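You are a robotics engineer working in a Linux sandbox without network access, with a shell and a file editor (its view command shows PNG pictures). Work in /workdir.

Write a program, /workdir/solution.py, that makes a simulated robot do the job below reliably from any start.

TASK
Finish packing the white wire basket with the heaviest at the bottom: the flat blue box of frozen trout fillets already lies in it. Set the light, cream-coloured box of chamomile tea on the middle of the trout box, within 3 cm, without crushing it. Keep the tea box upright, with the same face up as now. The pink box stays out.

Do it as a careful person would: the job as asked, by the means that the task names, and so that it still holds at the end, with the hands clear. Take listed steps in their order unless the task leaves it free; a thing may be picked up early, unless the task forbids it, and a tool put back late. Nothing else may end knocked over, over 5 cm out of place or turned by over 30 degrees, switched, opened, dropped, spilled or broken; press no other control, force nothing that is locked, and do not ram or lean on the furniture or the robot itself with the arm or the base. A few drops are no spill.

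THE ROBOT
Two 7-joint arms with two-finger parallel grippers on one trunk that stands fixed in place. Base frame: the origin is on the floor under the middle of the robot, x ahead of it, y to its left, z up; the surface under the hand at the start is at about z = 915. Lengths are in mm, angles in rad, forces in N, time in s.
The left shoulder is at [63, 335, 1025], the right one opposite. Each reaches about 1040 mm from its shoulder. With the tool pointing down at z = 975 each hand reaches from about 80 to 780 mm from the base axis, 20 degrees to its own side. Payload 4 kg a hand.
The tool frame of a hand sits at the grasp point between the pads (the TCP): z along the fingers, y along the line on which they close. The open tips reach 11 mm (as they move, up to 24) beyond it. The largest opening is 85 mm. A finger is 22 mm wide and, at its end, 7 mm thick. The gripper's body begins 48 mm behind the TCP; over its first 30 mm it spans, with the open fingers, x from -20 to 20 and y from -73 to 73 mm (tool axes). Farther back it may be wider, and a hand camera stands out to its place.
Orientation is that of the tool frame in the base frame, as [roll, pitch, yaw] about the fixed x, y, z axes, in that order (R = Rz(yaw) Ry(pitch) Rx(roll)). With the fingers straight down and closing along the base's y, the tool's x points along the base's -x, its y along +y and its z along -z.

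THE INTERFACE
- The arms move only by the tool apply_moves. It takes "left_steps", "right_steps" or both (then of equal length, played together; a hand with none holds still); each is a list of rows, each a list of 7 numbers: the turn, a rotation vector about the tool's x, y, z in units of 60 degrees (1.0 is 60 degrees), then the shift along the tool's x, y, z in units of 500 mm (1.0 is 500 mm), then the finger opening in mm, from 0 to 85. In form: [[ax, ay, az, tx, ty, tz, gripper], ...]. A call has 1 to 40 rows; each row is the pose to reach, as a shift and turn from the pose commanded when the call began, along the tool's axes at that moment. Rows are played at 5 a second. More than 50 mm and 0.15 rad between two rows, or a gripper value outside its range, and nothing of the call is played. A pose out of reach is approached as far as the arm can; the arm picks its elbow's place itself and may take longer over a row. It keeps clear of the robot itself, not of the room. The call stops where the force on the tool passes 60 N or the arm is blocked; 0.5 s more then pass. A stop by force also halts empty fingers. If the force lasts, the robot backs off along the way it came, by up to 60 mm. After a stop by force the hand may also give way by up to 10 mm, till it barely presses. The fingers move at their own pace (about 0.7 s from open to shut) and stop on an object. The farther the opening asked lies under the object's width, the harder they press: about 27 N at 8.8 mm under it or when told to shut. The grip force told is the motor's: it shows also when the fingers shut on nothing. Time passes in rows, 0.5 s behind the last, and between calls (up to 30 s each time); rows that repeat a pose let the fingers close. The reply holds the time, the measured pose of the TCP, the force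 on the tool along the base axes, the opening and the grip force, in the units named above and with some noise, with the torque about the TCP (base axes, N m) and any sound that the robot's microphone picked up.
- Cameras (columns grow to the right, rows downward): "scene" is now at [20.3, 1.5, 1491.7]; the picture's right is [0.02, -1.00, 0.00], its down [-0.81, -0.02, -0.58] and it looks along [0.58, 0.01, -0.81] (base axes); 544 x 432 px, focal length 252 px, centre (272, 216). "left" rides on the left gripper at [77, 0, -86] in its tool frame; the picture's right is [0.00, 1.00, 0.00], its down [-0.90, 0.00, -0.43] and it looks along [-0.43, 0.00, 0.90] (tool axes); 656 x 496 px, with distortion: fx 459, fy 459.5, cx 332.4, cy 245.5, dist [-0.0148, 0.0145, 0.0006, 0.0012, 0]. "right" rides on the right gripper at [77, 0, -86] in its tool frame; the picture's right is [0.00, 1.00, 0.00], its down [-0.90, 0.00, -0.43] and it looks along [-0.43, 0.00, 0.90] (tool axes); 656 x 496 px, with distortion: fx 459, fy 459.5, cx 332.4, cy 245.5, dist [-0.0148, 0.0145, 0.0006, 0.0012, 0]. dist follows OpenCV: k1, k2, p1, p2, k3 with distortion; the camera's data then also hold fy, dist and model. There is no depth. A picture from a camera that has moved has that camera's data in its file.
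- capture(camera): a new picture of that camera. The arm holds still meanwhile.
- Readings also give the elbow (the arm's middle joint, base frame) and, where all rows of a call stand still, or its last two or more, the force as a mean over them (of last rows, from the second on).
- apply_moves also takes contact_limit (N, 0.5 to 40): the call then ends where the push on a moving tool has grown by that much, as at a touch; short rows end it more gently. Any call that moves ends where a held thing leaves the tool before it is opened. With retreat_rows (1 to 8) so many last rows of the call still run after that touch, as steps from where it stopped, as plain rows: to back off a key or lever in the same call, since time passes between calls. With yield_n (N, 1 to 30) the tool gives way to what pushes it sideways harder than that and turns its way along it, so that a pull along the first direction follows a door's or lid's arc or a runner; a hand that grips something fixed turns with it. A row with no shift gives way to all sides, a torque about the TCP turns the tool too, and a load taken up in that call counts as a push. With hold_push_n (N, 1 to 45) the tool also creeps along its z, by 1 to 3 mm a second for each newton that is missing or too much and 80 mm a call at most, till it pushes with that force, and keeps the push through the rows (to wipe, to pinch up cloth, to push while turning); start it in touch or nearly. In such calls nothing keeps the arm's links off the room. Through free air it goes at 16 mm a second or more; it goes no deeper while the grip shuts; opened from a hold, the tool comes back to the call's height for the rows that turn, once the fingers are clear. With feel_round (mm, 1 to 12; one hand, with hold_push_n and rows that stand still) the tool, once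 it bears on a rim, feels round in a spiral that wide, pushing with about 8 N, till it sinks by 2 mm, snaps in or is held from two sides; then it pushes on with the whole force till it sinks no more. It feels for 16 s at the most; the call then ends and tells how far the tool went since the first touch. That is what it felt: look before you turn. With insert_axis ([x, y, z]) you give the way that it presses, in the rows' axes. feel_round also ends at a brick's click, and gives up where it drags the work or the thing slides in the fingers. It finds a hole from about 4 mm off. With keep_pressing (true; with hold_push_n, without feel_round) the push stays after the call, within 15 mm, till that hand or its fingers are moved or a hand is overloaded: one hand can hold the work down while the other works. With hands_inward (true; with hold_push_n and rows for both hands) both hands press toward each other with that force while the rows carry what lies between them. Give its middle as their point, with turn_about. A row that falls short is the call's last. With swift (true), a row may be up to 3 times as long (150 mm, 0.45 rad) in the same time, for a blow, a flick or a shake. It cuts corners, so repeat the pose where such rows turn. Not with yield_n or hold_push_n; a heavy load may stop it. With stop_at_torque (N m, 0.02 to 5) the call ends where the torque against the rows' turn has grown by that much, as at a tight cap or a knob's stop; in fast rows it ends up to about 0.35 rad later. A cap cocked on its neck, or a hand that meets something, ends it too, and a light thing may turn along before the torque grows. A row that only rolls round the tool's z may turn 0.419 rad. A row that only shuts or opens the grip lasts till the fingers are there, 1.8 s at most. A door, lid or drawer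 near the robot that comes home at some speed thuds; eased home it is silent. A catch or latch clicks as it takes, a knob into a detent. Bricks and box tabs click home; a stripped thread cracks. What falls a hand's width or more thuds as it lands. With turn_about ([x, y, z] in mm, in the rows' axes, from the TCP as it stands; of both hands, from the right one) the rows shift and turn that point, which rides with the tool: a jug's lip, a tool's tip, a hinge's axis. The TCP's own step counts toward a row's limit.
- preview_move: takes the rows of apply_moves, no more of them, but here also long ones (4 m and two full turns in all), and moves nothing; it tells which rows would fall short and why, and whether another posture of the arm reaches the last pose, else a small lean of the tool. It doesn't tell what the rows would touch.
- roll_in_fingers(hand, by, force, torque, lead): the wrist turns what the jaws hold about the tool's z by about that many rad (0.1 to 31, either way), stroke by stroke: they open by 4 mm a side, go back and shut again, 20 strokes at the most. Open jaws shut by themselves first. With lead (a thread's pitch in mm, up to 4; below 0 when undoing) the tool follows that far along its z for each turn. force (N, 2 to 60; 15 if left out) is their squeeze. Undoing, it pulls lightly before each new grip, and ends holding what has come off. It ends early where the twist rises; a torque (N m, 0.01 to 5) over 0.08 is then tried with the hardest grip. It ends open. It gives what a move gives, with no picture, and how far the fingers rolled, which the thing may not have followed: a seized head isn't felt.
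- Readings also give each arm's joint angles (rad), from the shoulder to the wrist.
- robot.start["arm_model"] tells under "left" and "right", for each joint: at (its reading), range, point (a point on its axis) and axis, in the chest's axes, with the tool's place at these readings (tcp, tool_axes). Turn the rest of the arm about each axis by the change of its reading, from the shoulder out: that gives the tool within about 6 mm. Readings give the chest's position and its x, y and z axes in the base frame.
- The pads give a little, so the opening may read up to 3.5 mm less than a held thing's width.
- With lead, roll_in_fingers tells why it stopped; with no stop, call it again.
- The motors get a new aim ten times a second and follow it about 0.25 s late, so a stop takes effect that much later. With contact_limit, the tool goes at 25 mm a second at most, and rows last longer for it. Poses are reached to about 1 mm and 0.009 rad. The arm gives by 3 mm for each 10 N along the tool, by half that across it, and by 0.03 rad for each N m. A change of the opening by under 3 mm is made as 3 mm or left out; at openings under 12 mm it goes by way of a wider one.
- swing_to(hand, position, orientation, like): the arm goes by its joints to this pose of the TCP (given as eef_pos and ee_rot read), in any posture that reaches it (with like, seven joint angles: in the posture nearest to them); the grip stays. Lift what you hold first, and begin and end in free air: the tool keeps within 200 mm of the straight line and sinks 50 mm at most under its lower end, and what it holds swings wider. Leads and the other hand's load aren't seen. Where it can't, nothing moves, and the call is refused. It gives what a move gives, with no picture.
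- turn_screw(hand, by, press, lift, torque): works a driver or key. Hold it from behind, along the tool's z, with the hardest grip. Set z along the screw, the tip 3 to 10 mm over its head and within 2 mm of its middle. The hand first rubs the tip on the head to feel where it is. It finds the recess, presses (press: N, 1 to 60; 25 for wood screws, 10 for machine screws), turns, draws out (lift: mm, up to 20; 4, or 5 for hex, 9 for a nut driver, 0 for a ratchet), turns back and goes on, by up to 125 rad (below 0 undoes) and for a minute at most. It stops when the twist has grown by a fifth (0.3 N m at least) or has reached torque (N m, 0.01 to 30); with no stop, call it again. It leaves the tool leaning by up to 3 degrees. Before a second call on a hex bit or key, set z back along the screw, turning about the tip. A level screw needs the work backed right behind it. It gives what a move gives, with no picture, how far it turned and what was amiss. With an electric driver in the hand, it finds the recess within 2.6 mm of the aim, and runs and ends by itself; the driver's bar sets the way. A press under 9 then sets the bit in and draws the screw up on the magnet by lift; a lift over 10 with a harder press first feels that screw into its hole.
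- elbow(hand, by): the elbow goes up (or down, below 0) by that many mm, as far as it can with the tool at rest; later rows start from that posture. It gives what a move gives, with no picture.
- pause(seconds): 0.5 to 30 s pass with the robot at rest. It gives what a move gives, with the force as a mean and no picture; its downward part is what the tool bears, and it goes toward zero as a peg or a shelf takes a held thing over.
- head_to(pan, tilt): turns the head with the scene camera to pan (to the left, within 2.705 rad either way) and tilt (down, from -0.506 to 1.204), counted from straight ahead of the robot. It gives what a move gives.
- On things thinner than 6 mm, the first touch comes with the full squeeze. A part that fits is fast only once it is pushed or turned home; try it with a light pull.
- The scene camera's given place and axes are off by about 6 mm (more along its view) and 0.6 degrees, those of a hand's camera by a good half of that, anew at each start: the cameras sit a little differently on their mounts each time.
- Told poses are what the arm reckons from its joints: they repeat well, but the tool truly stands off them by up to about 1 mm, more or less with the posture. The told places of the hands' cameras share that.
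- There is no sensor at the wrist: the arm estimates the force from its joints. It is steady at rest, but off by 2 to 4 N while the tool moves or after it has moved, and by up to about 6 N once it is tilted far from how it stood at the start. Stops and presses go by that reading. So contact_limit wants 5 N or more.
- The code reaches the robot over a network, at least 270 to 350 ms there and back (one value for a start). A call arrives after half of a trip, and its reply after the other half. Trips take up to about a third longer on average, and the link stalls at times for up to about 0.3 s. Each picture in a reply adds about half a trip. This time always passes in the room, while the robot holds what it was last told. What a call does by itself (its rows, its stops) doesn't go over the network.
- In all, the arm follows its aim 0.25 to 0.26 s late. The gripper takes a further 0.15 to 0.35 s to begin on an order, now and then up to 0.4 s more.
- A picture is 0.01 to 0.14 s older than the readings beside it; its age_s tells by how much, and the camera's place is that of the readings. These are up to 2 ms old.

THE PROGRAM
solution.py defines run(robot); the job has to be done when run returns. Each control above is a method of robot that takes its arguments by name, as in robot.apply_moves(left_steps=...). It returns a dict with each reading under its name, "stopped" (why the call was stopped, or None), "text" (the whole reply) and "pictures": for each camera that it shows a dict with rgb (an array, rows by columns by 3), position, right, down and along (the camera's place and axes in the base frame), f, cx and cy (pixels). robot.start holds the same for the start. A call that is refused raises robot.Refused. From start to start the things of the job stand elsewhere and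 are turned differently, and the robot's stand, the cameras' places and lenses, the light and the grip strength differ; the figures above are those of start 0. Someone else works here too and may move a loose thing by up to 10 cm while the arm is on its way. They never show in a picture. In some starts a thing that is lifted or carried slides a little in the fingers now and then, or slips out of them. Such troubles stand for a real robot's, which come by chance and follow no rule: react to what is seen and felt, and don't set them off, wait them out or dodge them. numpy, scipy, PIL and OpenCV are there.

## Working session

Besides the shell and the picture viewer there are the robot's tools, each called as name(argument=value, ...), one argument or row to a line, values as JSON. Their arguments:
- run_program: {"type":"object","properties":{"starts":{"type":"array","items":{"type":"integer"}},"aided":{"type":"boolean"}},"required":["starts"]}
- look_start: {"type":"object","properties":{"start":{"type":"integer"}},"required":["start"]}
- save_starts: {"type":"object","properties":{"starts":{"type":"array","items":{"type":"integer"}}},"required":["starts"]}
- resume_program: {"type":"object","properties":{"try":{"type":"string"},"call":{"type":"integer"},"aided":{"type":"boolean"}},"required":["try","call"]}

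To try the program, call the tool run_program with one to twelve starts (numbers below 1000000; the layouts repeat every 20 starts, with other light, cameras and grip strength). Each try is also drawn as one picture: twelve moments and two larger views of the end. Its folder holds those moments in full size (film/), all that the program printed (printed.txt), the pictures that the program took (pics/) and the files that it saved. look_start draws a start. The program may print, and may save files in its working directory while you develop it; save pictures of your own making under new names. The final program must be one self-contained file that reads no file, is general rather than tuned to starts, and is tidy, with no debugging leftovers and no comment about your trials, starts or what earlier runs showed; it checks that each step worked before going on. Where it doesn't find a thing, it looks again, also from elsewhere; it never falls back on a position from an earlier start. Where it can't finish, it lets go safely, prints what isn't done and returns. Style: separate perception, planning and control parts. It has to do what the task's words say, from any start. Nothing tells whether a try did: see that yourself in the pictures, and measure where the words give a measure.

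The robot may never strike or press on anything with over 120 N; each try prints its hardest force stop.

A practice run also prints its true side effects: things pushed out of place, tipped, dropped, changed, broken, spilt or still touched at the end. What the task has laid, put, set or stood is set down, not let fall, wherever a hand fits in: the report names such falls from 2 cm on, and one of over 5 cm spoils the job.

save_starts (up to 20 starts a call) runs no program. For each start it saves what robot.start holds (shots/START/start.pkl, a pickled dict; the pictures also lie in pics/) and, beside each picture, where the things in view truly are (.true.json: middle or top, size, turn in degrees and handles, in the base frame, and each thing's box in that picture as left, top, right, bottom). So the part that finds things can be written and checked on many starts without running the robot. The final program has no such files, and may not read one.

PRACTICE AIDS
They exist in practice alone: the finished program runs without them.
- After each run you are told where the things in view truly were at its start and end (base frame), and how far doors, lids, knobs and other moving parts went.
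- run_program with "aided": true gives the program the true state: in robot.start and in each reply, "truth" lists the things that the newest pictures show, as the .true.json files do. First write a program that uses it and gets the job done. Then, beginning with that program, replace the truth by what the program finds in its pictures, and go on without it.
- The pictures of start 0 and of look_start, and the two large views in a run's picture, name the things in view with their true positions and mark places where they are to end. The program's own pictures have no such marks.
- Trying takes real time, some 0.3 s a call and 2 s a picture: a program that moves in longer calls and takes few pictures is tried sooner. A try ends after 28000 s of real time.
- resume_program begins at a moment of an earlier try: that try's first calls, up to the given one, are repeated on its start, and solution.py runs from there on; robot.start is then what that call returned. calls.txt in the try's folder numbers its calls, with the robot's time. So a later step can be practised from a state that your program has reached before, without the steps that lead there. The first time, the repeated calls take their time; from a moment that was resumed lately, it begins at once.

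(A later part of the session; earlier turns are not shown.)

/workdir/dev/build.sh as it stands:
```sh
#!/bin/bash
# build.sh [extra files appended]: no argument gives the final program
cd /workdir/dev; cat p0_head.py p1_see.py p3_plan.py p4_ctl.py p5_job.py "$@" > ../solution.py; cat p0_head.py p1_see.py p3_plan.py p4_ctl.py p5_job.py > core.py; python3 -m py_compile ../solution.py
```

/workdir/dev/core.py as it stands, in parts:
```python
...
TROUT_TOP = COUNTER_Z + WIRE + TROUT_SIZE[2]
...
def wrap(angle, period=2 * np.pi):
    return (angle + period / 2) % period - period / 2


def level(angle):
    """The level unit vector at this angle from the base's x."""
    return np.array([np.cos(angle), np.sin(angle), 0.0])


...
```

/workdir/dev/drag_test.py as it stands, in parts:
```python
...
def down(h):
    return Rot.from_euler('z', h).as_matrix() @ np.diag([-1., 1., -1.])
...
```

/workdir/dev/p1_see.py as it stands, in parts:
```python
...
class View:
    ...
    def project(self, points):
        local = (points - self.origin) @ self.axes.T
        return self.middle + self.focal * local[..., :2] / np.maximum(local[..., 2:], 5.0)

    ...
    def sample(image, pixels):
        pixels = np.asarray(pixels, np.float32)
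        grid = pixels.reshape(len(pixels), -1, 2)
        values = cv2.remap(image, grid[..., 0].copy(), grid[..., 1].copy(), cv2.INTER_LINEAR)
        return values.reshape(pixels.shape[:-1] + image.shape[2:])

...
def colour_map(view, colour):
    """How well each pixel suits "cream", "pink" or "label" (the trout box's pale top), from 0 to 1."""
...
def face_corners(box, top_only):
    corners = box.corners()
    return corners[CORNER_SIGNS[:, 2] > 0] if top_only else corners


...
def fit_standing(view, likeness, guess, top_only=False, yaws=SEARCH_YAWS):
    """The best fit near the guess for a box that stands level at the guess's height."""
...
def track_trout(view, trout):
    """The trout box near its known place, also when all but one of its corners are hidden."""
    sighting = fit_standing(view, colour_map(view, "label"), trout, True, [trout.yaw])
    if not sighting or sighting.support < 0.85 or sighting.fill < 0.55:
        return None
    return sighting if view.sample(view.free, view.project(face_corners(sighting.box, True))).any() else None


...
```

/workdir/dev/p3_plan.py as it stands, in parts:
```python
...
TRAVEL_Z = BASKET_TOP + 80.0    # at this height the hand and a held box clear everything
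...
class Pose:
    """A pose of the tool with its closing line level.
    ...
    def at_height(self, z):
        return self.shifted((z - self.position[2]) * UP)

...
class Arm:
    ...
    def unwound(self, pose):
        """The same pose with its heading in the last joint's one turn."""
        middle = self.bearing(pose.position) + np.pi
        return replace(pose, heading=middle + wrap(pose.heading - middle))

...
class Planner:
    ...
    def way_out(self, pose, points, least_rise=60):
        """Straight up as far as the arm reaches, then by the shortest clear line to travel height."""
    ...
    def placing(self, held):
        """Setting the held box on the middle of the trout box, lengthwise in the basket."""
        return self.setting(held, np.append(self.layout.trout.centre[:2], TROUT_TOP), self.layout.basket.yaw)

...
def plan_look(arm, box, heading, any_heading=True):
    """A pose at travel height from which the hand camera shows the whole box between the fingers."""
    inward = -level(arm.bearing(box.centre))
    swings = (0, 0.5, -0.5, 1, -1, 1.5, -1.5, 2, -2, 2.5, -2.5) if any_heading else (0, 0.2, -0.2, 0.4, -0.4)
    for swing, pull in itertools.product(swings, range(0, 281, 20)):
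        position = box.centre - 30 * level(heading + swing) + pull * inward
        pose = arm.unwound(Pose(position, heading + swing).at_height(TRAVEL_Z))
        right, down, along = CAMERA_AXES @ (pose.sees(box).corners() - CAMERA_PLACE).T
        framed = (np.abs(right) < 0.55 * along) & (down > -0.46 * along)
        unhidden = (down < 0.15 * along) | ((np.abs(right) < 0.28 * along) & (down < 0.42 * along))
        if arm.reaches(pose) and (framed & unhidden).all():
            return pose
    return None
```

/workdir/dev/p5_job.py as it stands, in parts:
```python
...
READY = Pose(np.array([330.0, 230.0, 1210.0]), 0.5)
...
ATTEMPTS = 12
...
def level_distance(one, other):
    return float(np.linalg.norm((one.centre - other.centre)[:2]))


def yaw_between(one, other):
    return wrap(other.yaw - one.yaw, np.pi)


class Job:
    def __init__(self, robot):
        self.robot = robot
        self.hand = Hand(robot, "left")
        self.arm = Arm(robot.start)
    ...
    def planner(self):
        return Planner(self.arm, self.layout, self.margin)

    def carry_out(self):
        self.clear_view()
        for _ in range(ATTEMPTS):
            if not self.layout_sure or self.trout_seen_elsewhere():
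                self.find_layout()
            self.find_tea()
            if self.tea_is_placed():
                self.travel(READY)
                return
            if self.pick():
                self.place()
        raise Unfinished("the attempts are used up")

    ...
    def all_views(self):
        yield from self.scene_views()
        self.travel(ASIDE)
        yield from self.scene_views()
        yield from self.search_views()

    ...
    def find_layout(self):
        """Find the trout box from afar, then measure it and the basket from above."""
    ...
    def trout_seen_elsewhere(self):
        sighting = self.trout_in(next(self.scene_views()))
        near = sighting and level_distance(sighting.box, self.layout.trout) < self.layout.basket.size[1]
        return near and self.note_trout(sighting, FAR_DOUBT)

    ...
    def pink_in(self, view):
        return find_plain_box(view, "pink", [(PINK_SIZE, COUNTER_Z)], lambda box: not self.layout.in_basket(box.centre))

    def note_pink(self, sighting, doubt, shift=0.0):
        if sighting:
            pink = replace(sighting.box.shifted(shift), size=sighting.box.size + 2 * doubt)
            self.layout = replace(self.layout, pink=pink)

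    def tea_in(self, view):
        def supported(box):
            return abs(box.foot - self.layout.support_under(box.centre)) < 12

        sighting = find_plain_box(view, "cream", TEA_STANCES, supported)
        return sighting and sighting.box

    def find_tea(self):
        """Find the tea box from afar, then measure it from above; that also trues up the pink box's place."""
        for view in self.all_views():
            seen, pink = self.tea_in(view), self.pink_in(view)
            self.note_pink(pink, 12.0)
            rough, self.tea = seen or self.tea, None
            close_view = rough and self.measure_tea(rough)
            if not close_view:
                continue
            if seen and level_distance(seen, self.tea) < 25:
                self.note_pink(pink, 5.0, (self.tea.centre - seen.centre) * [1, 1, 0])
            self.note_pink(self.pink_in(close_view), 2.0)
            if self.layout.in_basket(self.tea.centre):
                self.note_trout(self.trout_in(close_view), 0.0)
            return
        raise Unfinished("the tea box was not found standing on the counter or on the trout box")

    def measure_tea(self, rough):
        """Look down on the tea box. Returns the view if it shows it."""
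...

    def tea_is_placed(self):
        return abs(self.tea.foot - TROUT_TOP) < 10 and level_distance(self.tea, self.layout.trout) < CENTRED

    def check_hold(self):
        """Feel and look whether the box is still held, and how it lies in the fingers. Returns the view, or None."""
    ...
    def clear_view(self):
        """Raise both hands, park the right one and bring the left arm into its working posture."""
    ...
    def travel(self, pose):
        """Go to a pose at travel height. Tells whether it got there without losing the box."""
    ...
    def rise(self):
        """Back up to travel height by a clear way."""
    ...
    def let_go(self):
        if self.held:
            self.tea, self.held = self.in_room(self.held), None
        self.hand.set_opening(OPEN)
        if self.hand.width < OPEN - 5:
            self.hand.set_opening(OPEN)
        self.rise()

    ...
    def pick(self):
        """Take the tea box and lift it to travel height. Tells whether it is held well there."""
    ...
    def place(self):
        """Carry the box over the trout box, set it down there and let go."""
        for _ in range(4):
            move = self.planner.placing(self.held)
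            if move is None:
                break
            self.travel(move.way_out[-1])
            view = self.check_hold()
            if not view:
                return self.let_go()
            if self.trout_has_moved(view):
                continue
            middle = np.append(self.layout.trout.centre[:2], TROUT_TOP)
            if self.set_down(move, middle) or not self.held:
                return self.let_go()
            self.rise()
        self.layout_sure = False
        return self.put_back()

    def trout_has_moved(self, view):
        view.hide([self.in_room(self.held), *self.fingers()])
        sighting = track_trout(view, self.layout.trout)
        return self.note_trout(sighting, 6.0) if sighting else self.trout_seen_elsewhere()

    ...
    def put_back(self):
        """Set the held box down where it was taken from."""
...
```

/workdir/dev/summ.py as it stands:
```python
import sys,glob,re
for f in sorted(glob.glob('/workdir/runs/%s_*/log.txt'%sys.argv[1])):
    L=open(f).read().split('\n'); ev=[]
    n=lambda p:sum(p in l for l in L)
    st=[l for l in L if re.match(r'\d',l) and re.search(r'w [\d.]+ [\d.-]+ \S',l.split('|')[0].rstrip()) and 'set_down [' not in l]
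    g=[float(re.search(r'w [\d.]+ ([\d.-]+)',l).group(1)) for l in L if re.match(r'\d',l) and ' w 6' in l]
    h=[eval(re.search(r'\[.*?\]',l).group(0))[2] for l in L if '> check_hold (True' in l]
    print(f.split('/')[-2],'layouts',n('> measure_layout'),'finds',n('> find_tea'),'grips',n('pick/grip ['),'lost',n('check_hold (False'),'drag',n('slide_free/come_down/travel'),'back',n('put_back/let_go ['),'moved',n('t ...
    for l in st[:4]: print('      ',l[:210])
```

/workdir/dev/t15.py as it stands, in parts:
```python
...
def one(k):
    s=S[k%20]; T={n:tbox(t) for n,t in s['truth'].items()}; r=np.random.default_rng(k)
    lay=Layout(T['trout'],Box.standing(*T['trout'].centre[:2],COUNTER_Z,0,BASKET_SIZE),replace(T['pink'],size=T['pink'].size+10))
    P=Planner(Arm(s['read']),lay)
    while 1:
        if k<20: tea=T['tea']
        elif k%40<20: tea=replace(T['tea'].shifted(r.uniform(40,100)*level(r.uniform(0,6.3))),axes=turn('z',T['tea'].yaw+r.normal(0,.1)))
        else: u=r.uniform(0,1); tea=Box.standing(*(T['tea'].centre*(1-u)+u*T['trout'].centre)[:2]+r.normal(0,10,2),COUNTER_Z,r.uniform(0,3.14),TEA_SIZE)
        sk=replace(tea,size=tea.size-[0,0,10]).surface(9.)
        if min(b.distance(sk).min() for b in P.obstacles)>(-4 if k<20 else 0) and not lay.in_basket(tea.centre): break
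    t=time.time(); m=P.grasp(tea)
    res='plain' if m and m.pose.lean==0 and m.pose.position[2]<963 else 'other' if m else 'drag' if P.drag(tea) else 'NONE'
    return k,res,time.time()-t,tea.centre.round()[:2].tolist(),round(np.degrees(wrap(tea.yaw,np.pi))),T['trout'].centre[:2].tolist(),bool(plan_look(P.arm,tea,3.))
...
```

```bash
cd /workdir/dev; python3 - <<'E'
import re
def sub(f,a,b):
    s=open(f).read(); assert s.count(a)==1,(f,a,s.count(a)); open(f,'w').write(s.replace(a,b))
sub('p1_see.py','''    """The trout box near its known place, also when all but one of its corners are hidden."""
    sighting = fit_standing(view, colour_map(view, "label"), trout, True, [trout.yaw])
    if not sighting or sighting.support < 0.85 or sighting.fill < 0.55:
        return None
    return sighting if view.sample(view.free, view.project(face_corners(sighting.box, True))).any() else None
''','''    """The trout box near its known place, as long as one of its corners is in plain view."""
    sighting = fit_standing(view, colour_map(view, "label"), trout, True, [trout.yaw])
    if not sighting or sighting.support < 0.85 or sighting.fill < 0.55:
        return None
    plain = cv2.erode(view.free, np.ones((15, 15), np.uint8))
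    in_view = [view.sample(plain, view.project(face_corners(box, True))).any() for box in (trout, sighting.box)]
    return sighting if all(in_view) else None
''')
sub('p3_plan.py','''    for swing, pull in itertools.product(swings, range(0, 281, 20)):
        position = box.centre - 30 * level(heading + swing) + pull * inward
        pose = arm.unwound(Pose(position, heading + swing).at_height(TRAVEL_Z))
''','''    for lean, swing, pull in itertools.product((0.0, -0.25, -0.5), swings, range(0, 281, 20)):
        position = box.centre - 30 * level(heading + swing) + pull * inward
        pose = arm.unwound(Pose(position, heading + swing, lean).at_height(TRAVEL_Z))
''')
sub('p5_job.py','''        self.clear_view()
        for _ in range(ATTEMPTS):
            if not self.layout_sure or self.trout_seen_elsewhere():
                self.find_layout()
            self.find_tea()
            if self.tea_is_placed():
                self.travel(READY)
                return
            if self.pick():
                self.place()
''','''        self.clear_view()
        set_down = False
        for _ in range(ATTEMPTS):
            if not self.layout_sure or self.trout_seen_elsewhere():
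                self.find_layout()
            self.find_tea(self.tea if set_down else None)
            if set_down and self.tea_is_centred():
                self.travel(READY)
                return
            set_down = self.pick() and self.place()
''')
sub('p5_job.py','''    def find_tea(self):
        """Find the tea box from afar, then measure it from above; that also trues up the pink box's place."""
        for view in self.all_views():
            seen, pink = self.tea_in(view), self.pink_in(view)
            self.note_pink(pink, 12.0)
            rough, self.tea = seen or self.tea, None
            close_view = rough and self.measure_tea(rough)
            if not close_view:
                continue
            if seen and level_distance(seen, self.tea) < 25:
''','''    def find_tea(self, set_at):
        """Find the tea box from afar, then measure it from above; that also trues up the pink box's place.

        In glare the hand camera cannot tell it from the pale trout box. There it is
        enough that the head sees it at set_at, where it has just been set down.
        """
        for view in self.all_views():
            seen, pink = self.tea_in(view), self.pink_in(view)
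            self.note_pink(pink, 12.0)
            rough, self.tea = seen or self.tea, None
            close_view = rough and self.measure_tea(rough)
            if not close_view:
                if same_stand(seen, set_at):
                    self.tea = set_at
                    return
                continue
            if same_stand(seen, self.tea):
''')
sub('p5_job.py','''def yaw_between(one, other):
    return wrap(other.yaw - one.yaw, np.pi)
''','''def yaw_between(one, other):
    return wrap(other.yaw - one.yaw, np.pi)


def same_stand(rough, box):
    """Whether a sighting from the head agrees with a box that was measured closely."""
    return bool(rough and box) and level_distance(rough, box) < 25 and abs(rough.top - box.top) < 12
''')
sub('p5_job.py','def tea_is_placed(self)','def tea_is_centred(self)')
sub('p5_job.py','''        """Carry the box over the trout box, set it down there and let go."""
        for _ in range(4):
            move = self.planner.placing(self.held)
            if move is None:
                break
            self.travel(move.way_out[-1])
            view = self.check_hold()
            if not view:
                return self.let_go()
            if self.trout_has_moved(view):
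                continue
            middle = np.append(self.layout.trout.centre[:2], TROUT_TOP)
            if self.set_down(move, middle) or not self.held:
                return self.let_go()
            self.rise()
        self.layout_sure = False
        return self.put_back()
''','''        """Carry the box over the trout box, set it down there and let go. Tells whether it was set down."""
        for _ in range(4):
            move = self.planner.placing(self.held)
            if move is None:
                break
            self.travel(move.way_out[-1])
            view = self.check_hold()
            if view and self.trout_has_moved(view):
                continue
            rests = bool(view) and self.set_down(move, np.append(self.layout.trout.centre[:2], TROUT_TOP))
            if rests or not self.held:
                self.let_go()
                return rests
            self.rise()
        self.layout_sure = False
        self.put_back()
        return False
''')
E
sed -i 's/sk=replace(tea,size=tea.size-\[0,0,10\]).surface(9.)/sk=replace(tea,size=tea.size-[0,0,10]).surface(4.)/' t15.py
./build.sh hooks.py; time python3 t15.py 620
```

```text
start [(19, 'other')]
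Counter({'plain': 446, 'drag': 78, 'other': 75, 'NONE': 1}) max time 0.7654342651367188
(402, 'NONE', 0.7654342651367188, [332.0, -240.0], 43, [460.0, 150.0], True)
real	0m16.526s
user	0m29.490s
sys	0m0.320s
```

run_program(
  starts=[44,55,56,57,58,59,60,61,62,63,66,91],
)

```text
start 44: the program ran to its end; ended at 101 s after 50 calls; force stops 0; side effects: none; picture: runs/021_start44/film.png
truly, at the start (base frame, mm): chamomile tea box middle [326.0, -133.0, 950.0], turned -71.0 degrees; box of frozen trout fillets middle [410.0, 100.0, 941.0], turned 180.0 degrees; fruit pectin box middle [350.0, -370.0, 980.0], turned 90.0 degrees; freezer basket middle [409.0, 100.0, 1000.0], turned 90.0 degrees; baking cabinet left drawer middle [404.0, -172.0, 775.0], slid to 0.0 (shut 0.0, open 424.0); walnut middle [720.0, -177.0, 936.0], turned 162.0 degrees; walnut middle [735.0, -224.0, 936.0], turned -126.0 degrees; walnut middle [760.0, -148.0, 936.0], turned 90.0 degrees; nut dish middle [760.0, -190.0, 930.0], turned 90.0 degrees; jar cabinet right drawer middle [404.0, 242.0, 775.0], slid to 0.0 (shut 0.0, open 424.0)
truly, at the end (base frame, mm): chamomile tea box middle [412.0, 102.0, 996.0], turned 0.0 degrees; box of frozen trout fillets middle [410.0, 100.0, 941.0], turned 180.0 degrees; freezer basket middle [409.0, 100.0, 1000.0], turned 90.0 degrees; fruit pectin box middle [350.0, -370.0, 980.0], turned 90.0 degrees; jar cabinet right drawer middle [404.0, 242.0, 775.0], slid to 0.0 (shut 0.0, open 424.0)
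truly, parts that move: baking cabinet left drawer slides from 0 (shut) to 424 (open) mm: 0 at the start, 0 to 0 on the way, 0 at the end; jar cabinet right drawer slides from 0 (shut) to 424 (open) mm: 0 at the start, 0 to 0 on the way, 0 at the end; citrus press lever turns from 0 (shut) to 112 (open) degrees: -0 at the start, -0 to -0 on the way, -0 at the end; tortilla press lever turns from 0 (shut) to 112 (open) degrees: -0 at the start, -0 to -0 on the way, -0 at the end
Done: the tea box stands on the middle of the trout box.

start 55: the program ran to its end; ended at 100 s after 47 calls; force stops 0; side effects: none; picture: runs/021_start55/film.png
truly, at the start (base frame, mm): chamomile tea box middle [260.0, -129.0, 950.0], turned -108.0 degrees; box of frozen trout fillets middle [410.0, 100.0, 941.0], turned 180.0 degrees; freezer basket middle [409.0, 100.0, 1000.0], turned 90.0 degrees; fruit pectin box middle [350.0, -370.0, 980.0], turned 90.0 degrees; walnut middle [720.0, -177.0, 936.0], turned 162.0 degrees; baking cabinet left drawer middle [404.0, -172.0, 775.0], slid to 0.0 (shut 0.0, open 424.0); walnut middle [735.0, -224.0, 936.0], turned -126.0 degrees; jar cabinet right drawer middle [404.0, 242.0, 775.0], slid to 0.0 (shut 0.0, open 424.0); walnut middle [760.0, -148.0, 936.0], turned 90.0 degrees; nut dish middle [760.0, -190.0, 930.0], turned 90.0 degrees; walnut middle [785.0, -224.0, 936.0], turned -54.0 degrees
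truly, at the end (base frame, mm): chamomile tea box middle [411.0, 99.0, 996.0], turned 0.0 degrees; box of frozen trout fillets middle [410.0, 100.0, 941.0], turned 180.0 degrees; freezer basket middle [409.0, 100.0, 1000.0], turned 90.0 degrees; fruit pectin box middle [350.0, -370.0, 980.0], turned 90.0 degrees; jar cabinet right drawer middle [404.0, 242.0, 775.0], slid to 0.0 (shut 0.0, open 424.0)
truly, parts that move: baking cabinet left drawer slides from 0 (shut) to 424 (open) mm: 0 at the start, 0 to 0 on the way, 0 at the end; jar cabinet right drawer slides from 0 (shut) to 424 (open) mm: 0 at the start, 0 to 0 on the way, 0 at the end; citrus press lever turns from 0 (shut) to 112 (open) degrees: -0 at the start, -0 to -0 on the way, -0 at the end; tortilla press lever turns from 0 (shut) to 112 (open) degrees: -0 at the start, -0 to -0 on the way, -0 at the end
Done: the tea box stands on the middle of the trout box.

start 56: the program ran to its end; ended at 76 s after 37 calls; force stops 0; side effects: none; picture: runs/021_start56/film.png
truly, at the start (base frame, mm): chamomile tea box middle [254.0, -64.0, 950.0], turned 95.0 degrees; box of frozen trout fillets middle [410.0, 200.0, 941.0], turned 180.0 degrees; fruit pectin box middle [350.0, -270.0, 980.0], turned 90.0 degrees; freezer basket middle [409.0, 200.0, 1000.0], turned 90.0 degrees; walnut middle [720.0, -77.0, 936.0], turned 162.0 degrees; walnut middle [735.0, -124.0, 936.0], turned -126.0 degrees; baking cabinet left drawer middle [404.0, -72.0, 775.0], slid to 0.0 (shut 0.0, open 424.0); walnut middle [760.0, -48.0, 936.0], turned 90.0 degrees; nut dish middle [760.0, -90.0, 930.0], turned 90.0 degrees; walnut middle [800.0, -77.0, 936.0], turned 18.0 degrees; lever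 nutcracker lever middle [797.0, -250.0, 979.0], turned to -0.0 degrees (shut 0.0, open 112.0); tortilla press lever middle [777.0, 120.0, 952.0], turned to -0.0 degrees (shut 0.0, open 112.0); tortilla press middle [760.0, 120.0, 944.0], turned -90.0 degrees; lever nutcracker middle [800.0, -250.0, 952.0], turned -90.0 degrees
truly, at the end (base frame, mm): chamomile tea box middle [410.0, 201.0, 996.0], turned 180.0 degrees; box of frozen trout fillets middle [410.0, 200.0, 941.0], turned 180.0 degrees; freezer basket middle [409.0, 200.0, 1000.0], turned 90.0 degrees; fruit pectin box middle [350.0, -270.0, 980.0], turned 90.0 degrees
truly, parts that move: baking cabinet left drawer slides from 0 (shut) to 424 (open) mm: 0 at the start, 0 to 0 on the way, 0 at the end; lever nutcracker lever turns from 0 (shut) to 112 (open) degrees: -0 at the start, -0 to -0 on the way, -0 at the end; tortilla press lever turns from 0 (shut) to 112 (open) degrees: -0 at the start, -0 to -0 on the way, -0 at the end; jar cabinet right drawer slides from 0 (shut) to 424 (open) mm: 0 at the start, 0 to 0 on the way, 0 at the end; citrus press lever turns from 0 (shut) to 112 (open) degrees: -0 at the start, -0 to -0 on the way, -0 at the end
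Done: the tea box stands on the middle of the trout box.

start 57: the program ran to its end; ended at 75 s after 37 calls; force stops 0; side effects: none; picture: runs/021_start57/film.png
truly, at the start (base frame, mm): chamomile tea box middle [317.0, -84.0, 950.0], turned 130.0 degrees; box of frozen trout fillets middle [410.0, 100.0, 941.0], turned 180.0 degrees; freezer basket middle [409.0, 100.0, 1000.0], turned 90.0 degrees; fruit pectin box middle [350.0, -370.0, 980.0], turned 90.0 degrees; baking cabinet left drawer middle [404.0, -172.0, 775.0], slid to 0.0 (shut 0.0, open 424.0); jar cabinet right drawer middle [404.0, 242.0, 775.0], slid to 0.0 (shut 0.0, open 424.0)
truly, at the end (base frame, mm): chamomile tea box middle [410.0, 100.0, 996.0], turned 180.0 degrees; box of frozen trout fillets middle [410.0, 100.0, 941.0], turned 180.0 degrees; freezer basket middle [409.0, 100.0, 1000.0], turned 90.0 degrees; fruit pectin box middle [350.0, -370.0, 980.0], turned 90.0 degrees; jar cabinet right drawer middle [404.0, 242.0, 775.0], slid to 0.0 (shut 0.0, open 424.0)
truly, parts that move: baking cabinet left drawer slides from 0 (shut) to 424 (open) mm: 0 at the start, 0 to 0 on the way, 0 at the end; jar cabinet right drawer slides from 0 (shut) to 424 (open) mm: 0 at the start, 0 to 0 on the way, 0 at the end; citrus press lever turns from 0 (shut) to 112 (open) degrees: -0 at the start, -0 to -0 on the way, -0 at the end; tortilla press lever turns from 0 (shut) to 112 (open) degrees: -0 at the start, -0 to -0 on the way, -0 at the end
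Done: the tea box stands on the middle of the trout box.

start 58: the program ran to its end; ended at 96 s after 46 calls; force stops 0; side effects: none; picture: runs/021_start58/film.png
truly, at the start (base frame, mm): chamomile tea box middle [325.0, -80.0, 950.0], turned 84.0 degrees; box of frozen trout fillets middle [410.0, 150.0, 941.0], turned -180.0 degrees; fruit pectin box middle [350.0, -320.0, 980.0], turned 90.0 degrees; freezer basket middle [408.0, 151.0, 1000.0], turned 90.0 degrees; baking cabinet left drawer middle [404.0, -122.0, 775.0], slid to 0.0 (shut 0.0, open 424.0); walnut middle [720.0, -127.0, 936.0], turned 162.0 degrees; walnut middle [735.0, -174.0, 936.0], turned -126.0 degrees; nut dish middle [760.0, -140.0, 930.0], turned 90.0 degrees; walnut middle [760.0, -98.0, 936.0], turned 90.0 degrees; jar cabinet right drawer middle [404.0, 292.0, 775.0], slid to 0.0 (shut 0.0, open 424.0); walnut middle [785.0, -174.0, 936.0], turned -54.0 degrees; citrus press lever middle [787.0, 280.0, 1075.0], turned to -0.0 degrees (shut 0.0, open 112.0); walnut middle [800.0, -127.0, 936.0], turned 18.0 degrees; steel mixing bowl middle [650.0, 520.0, 977.0], turned -90.0 degrees; lever nutcracker middle [800.0, -300.0, 952.0], turned -90.0 degrees
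truly, at the end (base frame, mm): chamomile tea box middle [410.0, 152.0, 996.0], turned -180.0 degrees; box of frozen trout fillets middle [410.0, 150.0, 941.0], turned -180.0 degrees; freezer basket middle [408.0, 151.0, 1000.0], turned 90.0 degrees; fruit pectin box middle [350.0, -320.0, 980.0], turned 90.0 degrees; jar cabinet right drawer middle [404.0, 292.0, 775.0], slid to 0.0 (shut 0.0, open 424.0)
truly, parts that move: baking cabinet left drawer slides from 0 (shut) to 424 (open) mm: 0 at the start, 0 to 0 on the way, 0 at the end; jar cabinet right drawer slides from 0 (shut) to 424 (open) mm: 0 at the start, 0 to 0 on the way, 0 at the end; citrus press lever turns from 0 (shut) to 112 (open) degrees: -0 at the start, -0 to -0 on the way, -0 at the end; tortilla press lever turns from 0 (shut) to 112 (open) degrees: -0 at the start, -0 to -0 on the way, -0 at the end
Done: the tea box stands on the middle of the trout box.

start 59: the program ran to its end; ended at 81 s after 38 calls; force stops 0; side effects: none; picture: runs/021_start59/film.png
truly, at the start (base frame, mm): chamomile tea box middle [344.0, -99.0, 950.0], turned -70.0 degrees; box of frozen trout fillets middle [460.0, 200.0, 941.0], turned 180.0 degrees; freezer basket middle [459.0, 200.0, 1000.0], turned 90.0 degrees; fruit pectin box middle [400.0, -270.0, 980.0], turned 90.0 degrees; baking cabinet left drawer middle [454.0, -72.0, 775.0], slid to 0.0 (shut 0.0, open 424.0); jar cabinet right drawer middle [454.0, 342.0, 775.0], slid to 0.0 (shut 0.0, open 424.0); walnut middle [770.0, -77.0, 936.0], turned 162.0 degrees; walnut middle [785.0, -124.0, 936.0], turned -126.0 degrees; nut dish middle [810.0, -90.0, 930.0], turned 90.0 degrees; walnut middle [810.0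, -48.0, 936.0], turned 90.0 degrees; citrus press lever middle [837.0, 330.0, 1075.0], turned to -0.0 degrees (shut 0.0, open 112.0); walnut middle [835.0, -124.0, 936.0], turned -54.0 degrees
truly, at the end (base frame, mm): chamomile tea box middle [460.0, 200.0, 996.0], turned 0.0 degrees; box of frozen trout fillets middle [460.0, 200.0, 941.0], turned 180.0 degrees; freezer basket middle [459.0, 200.0, 1000.0], turned 90.0 degrees; fruit pectin box middle [400.0, -270.0, 980.0], turned 90.0 degrees
truly, parts that move: baking cabinet left drawer slides from 0 (shut) to 424 (open) mm: 0 at the start, 0 to 0 on the way, 0 at the end; jar cabinet right drawer slides from 0 (shut) to 424 (open) mm: 0 at the start, 0 to 0 on the way, 0 at the end; citrus press lever turns from 0 (shut) to 112 (open) degrees: -0 at the start, -0 to -0 on the way, -0 at the end; tortilla press lever turns from 0 (shut) to 112 (open) degrees: -0 at the start, -0 to -0 on the way, -0 at the end; baking cabinet right drawer slides from 0 (shut) to 424 (open) mm: 0 at the start, 0 to 0 on the way, 0 at the end
Done: the tea box stands on the middle of the trout box.

start 60: the program ran to its end; ended at 106 s after 53 calls; force stops 0; side effects: none; picture: runs/021_start60/film.png
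truly, at the start (base frame, mm): chamomile tea box middle [285.0, -95.0, 950.0], turned -85.0 degrees; box of frozen trout fillets middle [410.0, 150.0, 941.0], turned -180.0 degrees; fruit pectin box middle [350.0, -320.0, 980.0], turned 90.0 degrees; freezer basket middle [408.0, 151.0, 1000.0], turned 90.0 degrees; walnut middle [720.0, -127.0, 936.0], turned 162.0 degrees; baking cabinet left drawer middle [404.0, -122.0, 775.0], slid to 0.0 (shut 0.0, open 424.0); walnut middle [735.0, -174.0, 936.0], turned -126.0 degrees; walnut middle [760.0, -98.0, 936.0], turned 90.0 degrees; nut dish middle [760.0, -140.0, 930.0], turned 90.0 degrees; walnut middle [785.0, -174.0, 936.0], turned -54.0 degrees; walnut middle [800.0, -127.0, 936.0], turned 18.0 degrees; jar cabinet right drawer middle [404.0, 292.0, 775.0], slid to 0.0 (shut 0.0, open 424.0); lever nutcracker middle [800.0, -300.0, 952.0], turned -90.0 degrees
truly, at the end (base frame, mm): chamomile tea box middle [410.0, 151.0, 996.0], turned 0.0 degrees; box of frozen trout fillets middle [410.0, 150.0, 941.0], turned -180.0 degrees; freezer basket middle [408.0, 151.0, 1000.0], turned 90.0 degrees; fruit pectin box middle [350.0, -320.0, 980.0], turned 90.0 degrees; jar cabinet right drawer middle [404.0, 292.0, 775.0], slid to 0.0 (shut 0.0, open 424.0)
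truly, parts that move: baking cabinet left drawer slides from 0 (shut) to 424 (open) mm: 0 at the start, 0 to 0 on the way, 0 at the end; jar cabinet right drawer slides from 0 (shut) to 424 (open) mm: 0 at the start, 0 to 0 on the way, 0 at the end; citrus press lever turns from 0 (shut) to 112 (open) degrees: -0 at the start, -0 to -0 on the way, -0 at the end; tortilla press lever turns from 0 (shut) to 112 (open) degrees: -0 at the start, -0 to -0 on the way, -0 at the end
Done: the tea box stands on the middle of the trout box.

start 61: the program ran to its end; ended at 78 s after 37 calls; force stops 0; side effects: none; picture: runs/021_start61/film.png
truly, at the start (base frame, mm): chamomile tea box middle [253.0, -102.0, 950.0], turned 41.0 degrees; box of frozen trout fillets middle [410.0, 150.0, 941.0], turned -180.0 degrees; freezer basket middle [408.0, 151.0, 1000.0], turned 90.0 degrees; fruit pectin box middle [350.0, -320.0, 980.0], turned 90.0 degrees; jar cabinet right drawer middle [404.0, 292.0, 775.0], slid to 0.0 (shut 0.0, open 424.0); citrus press lever middle [787.0, 280.0, 1075.0], turned to -0.0 degrees (shut 0.0, open 112.0); baking cabinet left drawer middle [404.0, -122.0, 775.0], slid to 0.0 (shut 0.0, open 424.0); steel mixing bowl middle [650.0, 520.0, 977.0], turned -90.0 degrees; walnut middle [720.0, -127.0, 936.0], turned 162.0 degrees
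truly, at the end (base frame, mm): chamomile tea box middle [411.0, 150.0, 996.0], turned 0.0 degrees; box of frozen trout fillets middle [410.0, 150.0, 941.0], turned -180.0 degrees; freezer basket middle [408.0, 151.0, 1000.0], turned 90.0 degrees; fruit pectin box middle [350.0, -320.0, 980.0], turned 90.0 degrees; jar cabinet right drawer middle [404.0, 292.0, 775.0], slid to 0.0 (shut 0.0, open 424.0)
truly, parts that move: jar cabinet right drawer slides from 0 (shut) to 424 (open) mm: 0 at the start, 0 to 0 on the way, 0 at the end; citrus press lever turns from 0 (shut) to 112 (open) degrees: -0 at the start, -0 to -0 on the way, -0 at the end; baking cabinet left drawer slides from 0 (shut) to 424 (open) mm: 0 at the start, 0 to 0 on the way, 0 at the end; tortilla press lever turns from 0 (shut) to 112 (open) degrees: -0 at the start, -0 to -0 on the way, -0 at the end
Done: the tea box stands on the middle of the trout box.

start 62: the program ran to its end; ended at 84 s after 40 calls; force stops 0; side effects: none; picture: runs/021_start62/film.png
truly, at the start (base frame, mm): chamomile tea box middle [409.0, -183.0, 950.0], turned -138.0 degrees; box of frozen trout fillets middle [460.0, 150.0, 941.0], turned 180.0 degrees; fruit pectin box middle [400.0, -320.0, 980.0], turned 90.0 degrees; freezer basket middle [459.0, 150.0, 1000.0], turned 90.0 degrees; baking cabinet left drawer middle [454.0, -122.0, 775.0], slid to 0.0 (shut 0.0, open 424.0); walnut middle [770.0, -127.0, 936.0], turned 162.0 degrees; walnut middle [785.0, -174.0, 936.0], turned -126.0 degrees; jar cabinet right drawer middle [454.0, 292.0, 775.0], slid to 0.0 (shut 0.0, open 424.0)
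truly, at the end (base frame, mm): chamomile tea box middle [462.0, 150.0, 996.0], turned -179.0 degrees; box of frozen trout fillets middle [460.0, 150.0, 941.0], turned 180.0 degrees; freezer basket middle [459.0, 150.0, 1000.0], turned 90.0 degrees; fruit pectin box middle [400.0, -320.0, 980.0], turned 90.0 degrees
truly, parts that move: baking cabinet left drawer slides from 0 (shut) to 424 (open) mm: 0 at the start, 0 to 0 on the way, 0 at the end; jar cabinet right drawer slides from 0 (shut) to 424 (open) mm: 0 at the start, 0 to 0 on the way, 0 at the end; citrus press lever turns from 0 (shut) to 112 (open) degrees: -0 at the start, -0 to -0 on the way, -0 at the end; tortilla press lever turns from 0 (shut) to 112 (open) degrees: -0 at the start, -0 to -0 on the way, -0 at the end; baking cabinet right drawer slides from 0 (shut) to 424 (open) mm: 0 at the start, 0 to 0 on the way, 0 at the end
Done: the tea box stands on the middle of the trout box.

start 63: the program ran to its end; ended at 77 s after 38 calls; force stops 0; side effects: none; picture: runs/021_start63/film.png
truly, at the start (base frame, mm): chamomile tea box middle [238.0, -146.0, 950.0], turned -148.0 degrees; box of frozen trout fillets middle [410.0, 100.0, 941.0], turned 180.0 degrees; freezer basket middle [409.0, 100.0, 1000.0], turned 90.0 degrees; fruit pectin box middle [350.0, -370.0, 980.0], turned 90.0 degrees; baking cabinet left drawer middle [404.0, -172.0, 775.0], slid to 0.0 (shut 0.0, open 424.0); walnut middle [720.0, -177.0, 936.0], turned 162.0 degrees; walnut middle [760.0, -148.0, 936.0], turned 90.0 degrees; jar cabinet right drawer middle [404.0, 242.0, 775.0], slid to 0.0 (shut 0.0, open 424.0); nut dish middle [760.0, -190.0, 930.0], turned 90.0 degrees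; walnut middle [785.0, -224.0, 936.0], turned -54.0 degrees; walnut middle [800.0, -177.0, 936.0], turned 18.0 degrees
truly, at the end (base frame, mm): chamomile tea box middle [411.0, 99.0, 996.0], turned -180.0 degrees; box of frozen trout fillets middle [410.0, 100.0, 941.0], turned 180.0 degrees; freezer basket middle [409.0, 100.0, 1000.0], turned 90.0 degrees; fruit pectin box middle [350.0, -370.0, 980.0], turned 90.0 degrees; jar cabinet right drawer middle [404.0, 242.0, 775.0], slid to 0.0 (shut 0.0, open 424.0)
truly, parts that move: baking cabinet left drawer slides from 0 (shut) to 424 (open) mm: 0 at the start, 0 to 0 on the way, 0 at the end; jar cabinet right drawer slides from 0 (shut) to 424 (open) mm: 0 at the start, 0 to 0 on the way, 0 at the end; citrus press lever turns from 0 (shut) to 112 (open) degrees: -0 at the start, -0 to -0 on the way, -0 at the end; tortilla press lever turns from 0 (shut) to 112 (open) degrees: -0 at the start, -0 to -0 on the way, -0 at the end
Done: the tea box stands on the middle of the trout box.

start 66: the program ran to its end; ended at 82 s after 39 calls; force stops 0; side effects: none; picture: runs/021_start66/film.png
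truly, at the start (base frame, mm): chamomile tea box middle [432.0, -177.0, 950.0], turned 27.0 degrees; box of frozen trout fillets middle [460.0, 100.0, 941.0], turned 180.0 degrees; freezer basket middle [459.0, 100.0, 1000.0], turned 90.0 degrees; fruit pectin box middle [400.0, -370.0, 980.0], turned 90.0 degrees; jar cabinet right drawer middle [454.0, 242.0, 775.0], slid to 0.0 (shut 0.0, open 424.0); baking cabinet left drawer middle [454.0, -172.0, 775.0], slid to 0.0 (shut 0.0, open 424.0); citrus press lever middle [837.0, 230.0, 1075.0], turned to -0.0 degrees (shut 0.0, open 112.0); steel mixing bowl middle [700.0, 470.0, 977.0], turned -90.0 degrees
truly, at the end (base frame, mm): chamomile tea box middle [460.0, 101.0, 996.0], turned 0.0 degrees; box of frozen trout fillets middle [460.0, 100.0, 941.0], turned 180.0 degrees; freezer basket middle [459.0, 100.0, 1000.0], turned 90.0 degrees; fruit pectin box middle [400.0, -370.0, 980.0], turned 90.0 degrees
truly, parts that move: jar cabinet right drawer slides from 0 (shut) to 424 (open) mm: 0 at the start, 0 to 0 on the way, 0 at the end; baking cabinet left drawer slides from 0 (shut) to 424 (open) mm: 0 at the start, 0 to 0 on the way, 0 at the end; citrus press lever turns from 0 (shut) to 112 (open) degrees: -0 at the start, -0 to -0 on the way, -0 at the end; tortilla press lever turns from 0 (shut) to 112 (open) degrees: -0 at the start, -0 to -0 on the way, -0 at the end; baking cabinet right drawer slides from 0 (shut) to 424 (open) mm: 0 at the start, 0 to 0 on the way, 0 at the end
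Done: the tea box stands on the middle of the trout box.

start 91: the program ran to its end; ended at 77 s after 39 calls; force stops 0; side effects: none; picture: runs/021_start91/film.png
truly, at the start (base frame, mm): chamomile tea box middle [369.0, 15.0, 950.0], turned 165.0 degrees; box of frozen trout fillets middle [410.0, 200.0, 941.0], turned -180.0 degrees; freezer basket middle [408.0, 201.0, 1000.0], turned 90.0 degrees; fruit pectin box middle [350.0, -270.0, 980.0], turned 90.0 degrees; jar cabinet right drawer middle [404.0, 342.0, 775.0], slid to 0.0 (shut 0.0, open 424.0); citrus press lever middle [787.0, 330.0, 1075.0], turned to -0.0 degrees (shut 0.0, open 112.0)
truly, at the end (base frame, mm): chamomile tea box middle [411.0, 202.0, 996.0], turned 180.0 degrees; box of frozen trout fillets middle [410.0, 200.0, 941.0], turned -180.0 degrees; freezer basket middle [408.0, 201.0, 1000.0], turned 90.0 degrees; fruit pectin box middle [350.0, -270.0, 980.0], turned 90.0 degrees
truly, parts that move: jar cabinet right drawer slides from 0 (shut) to 424 (open) mm: 0 at the start, 0 to 0 on the way, 0 at the end; citrus press lever turns from 0 (shut) to 112 (open) degrees: -0 at the start, -0 to -0 on the way, -0 at the end; tortilla press lever turns from 0 (shut) to 112 (open) degrees: -0 at the start, -0 to -0 on the way, -0 at the end; baking cabinet left drawer slides from 0 (shut) to 424 (open) mm: 0 at the start, 0 to 0 on the way, 0 at the end
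Done: the tea box stands on the middle of the trout box.
```

```bash
cd /workdir/dev; python3 summ.py 021
```

```text
021_start44 layouts 1 finds 3 grips 2 lost 1 drag 0 back 0 moved 0 grip (0.2, 6.3) sunk 19.4 miss 1 reach 0
021_start55 layouts 1 finds 3 grips 1 lost 0 drag 0 back 0 moved 0 grip (5.9, 6.8) sunk 12.3 miss 1 reach 0
021_start56 layouts 1 finds 2 grips 1 lost 0 drag 0 back 0 moved 0 grip (4.5, 5.7) sunk 12.6 miss 0 reach 0
021_start57 layouts 1 finds 2 grips 1 lost 0 drag 0 back 0 moved 0 grip (5.9, 7.8) sunk 43.8 miss 0 reach 0
021_start58 layouts 1 finds 3 grips 1 lost 0 drag 0 back 0 moved 0 grip (4.9, 5.9) sunk 16.0 miss 0 reach 0
021_start59 layouts 1 finds 2 grips 1 lost 0 drag 0 back 0 moved 0 grip (4.9, 5.6) sunk 11.7 miss 0 reach 0
021_start60 layouts 1 finds 3 grips 2 lost 1 drag 0 back 0 moved 0 grip (0.2, 6.2) sunk 18.8 miss 0 reach 0
       47.9 apply place/travel [327.0, -9.4, 1164.7] Fz -1.1 w 67.3 0.2 w 6 (left hand): the held thing left the tool  heard: thud
021_start61 layouts 1 finds 2 grips 1 lost 0 drag 0 back 0 moved 0 grip (5.1, 6.5) sunk 11.8 miss 0 reach 0
021_start62 layouts 1 finds 2 grips 1 lost 0 drag 0 back 0 moved 0 grip (5.2, 6.2) sunk 11.7 miss 0 reach 0
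021_start63 layouts 1 finds 2 grips 1 lost 0 drag 0 back 0 moved 0 grip (8.5, 9.8) sunk 18.5 miss 0 reach 0
021_start66 layouts 1 finds 2 grips 1 lost 0 drag 0 back 0 moved 0 grip (3.6, 4.1) sunk 11.8 miss 0 reach 0
021_start91 layouts 1 finds 2 grips 1 lost 0 drag 0 back 0 moved 0 grip (6.0, 6.9) sunk 12.4 miss 0 reach 0
```

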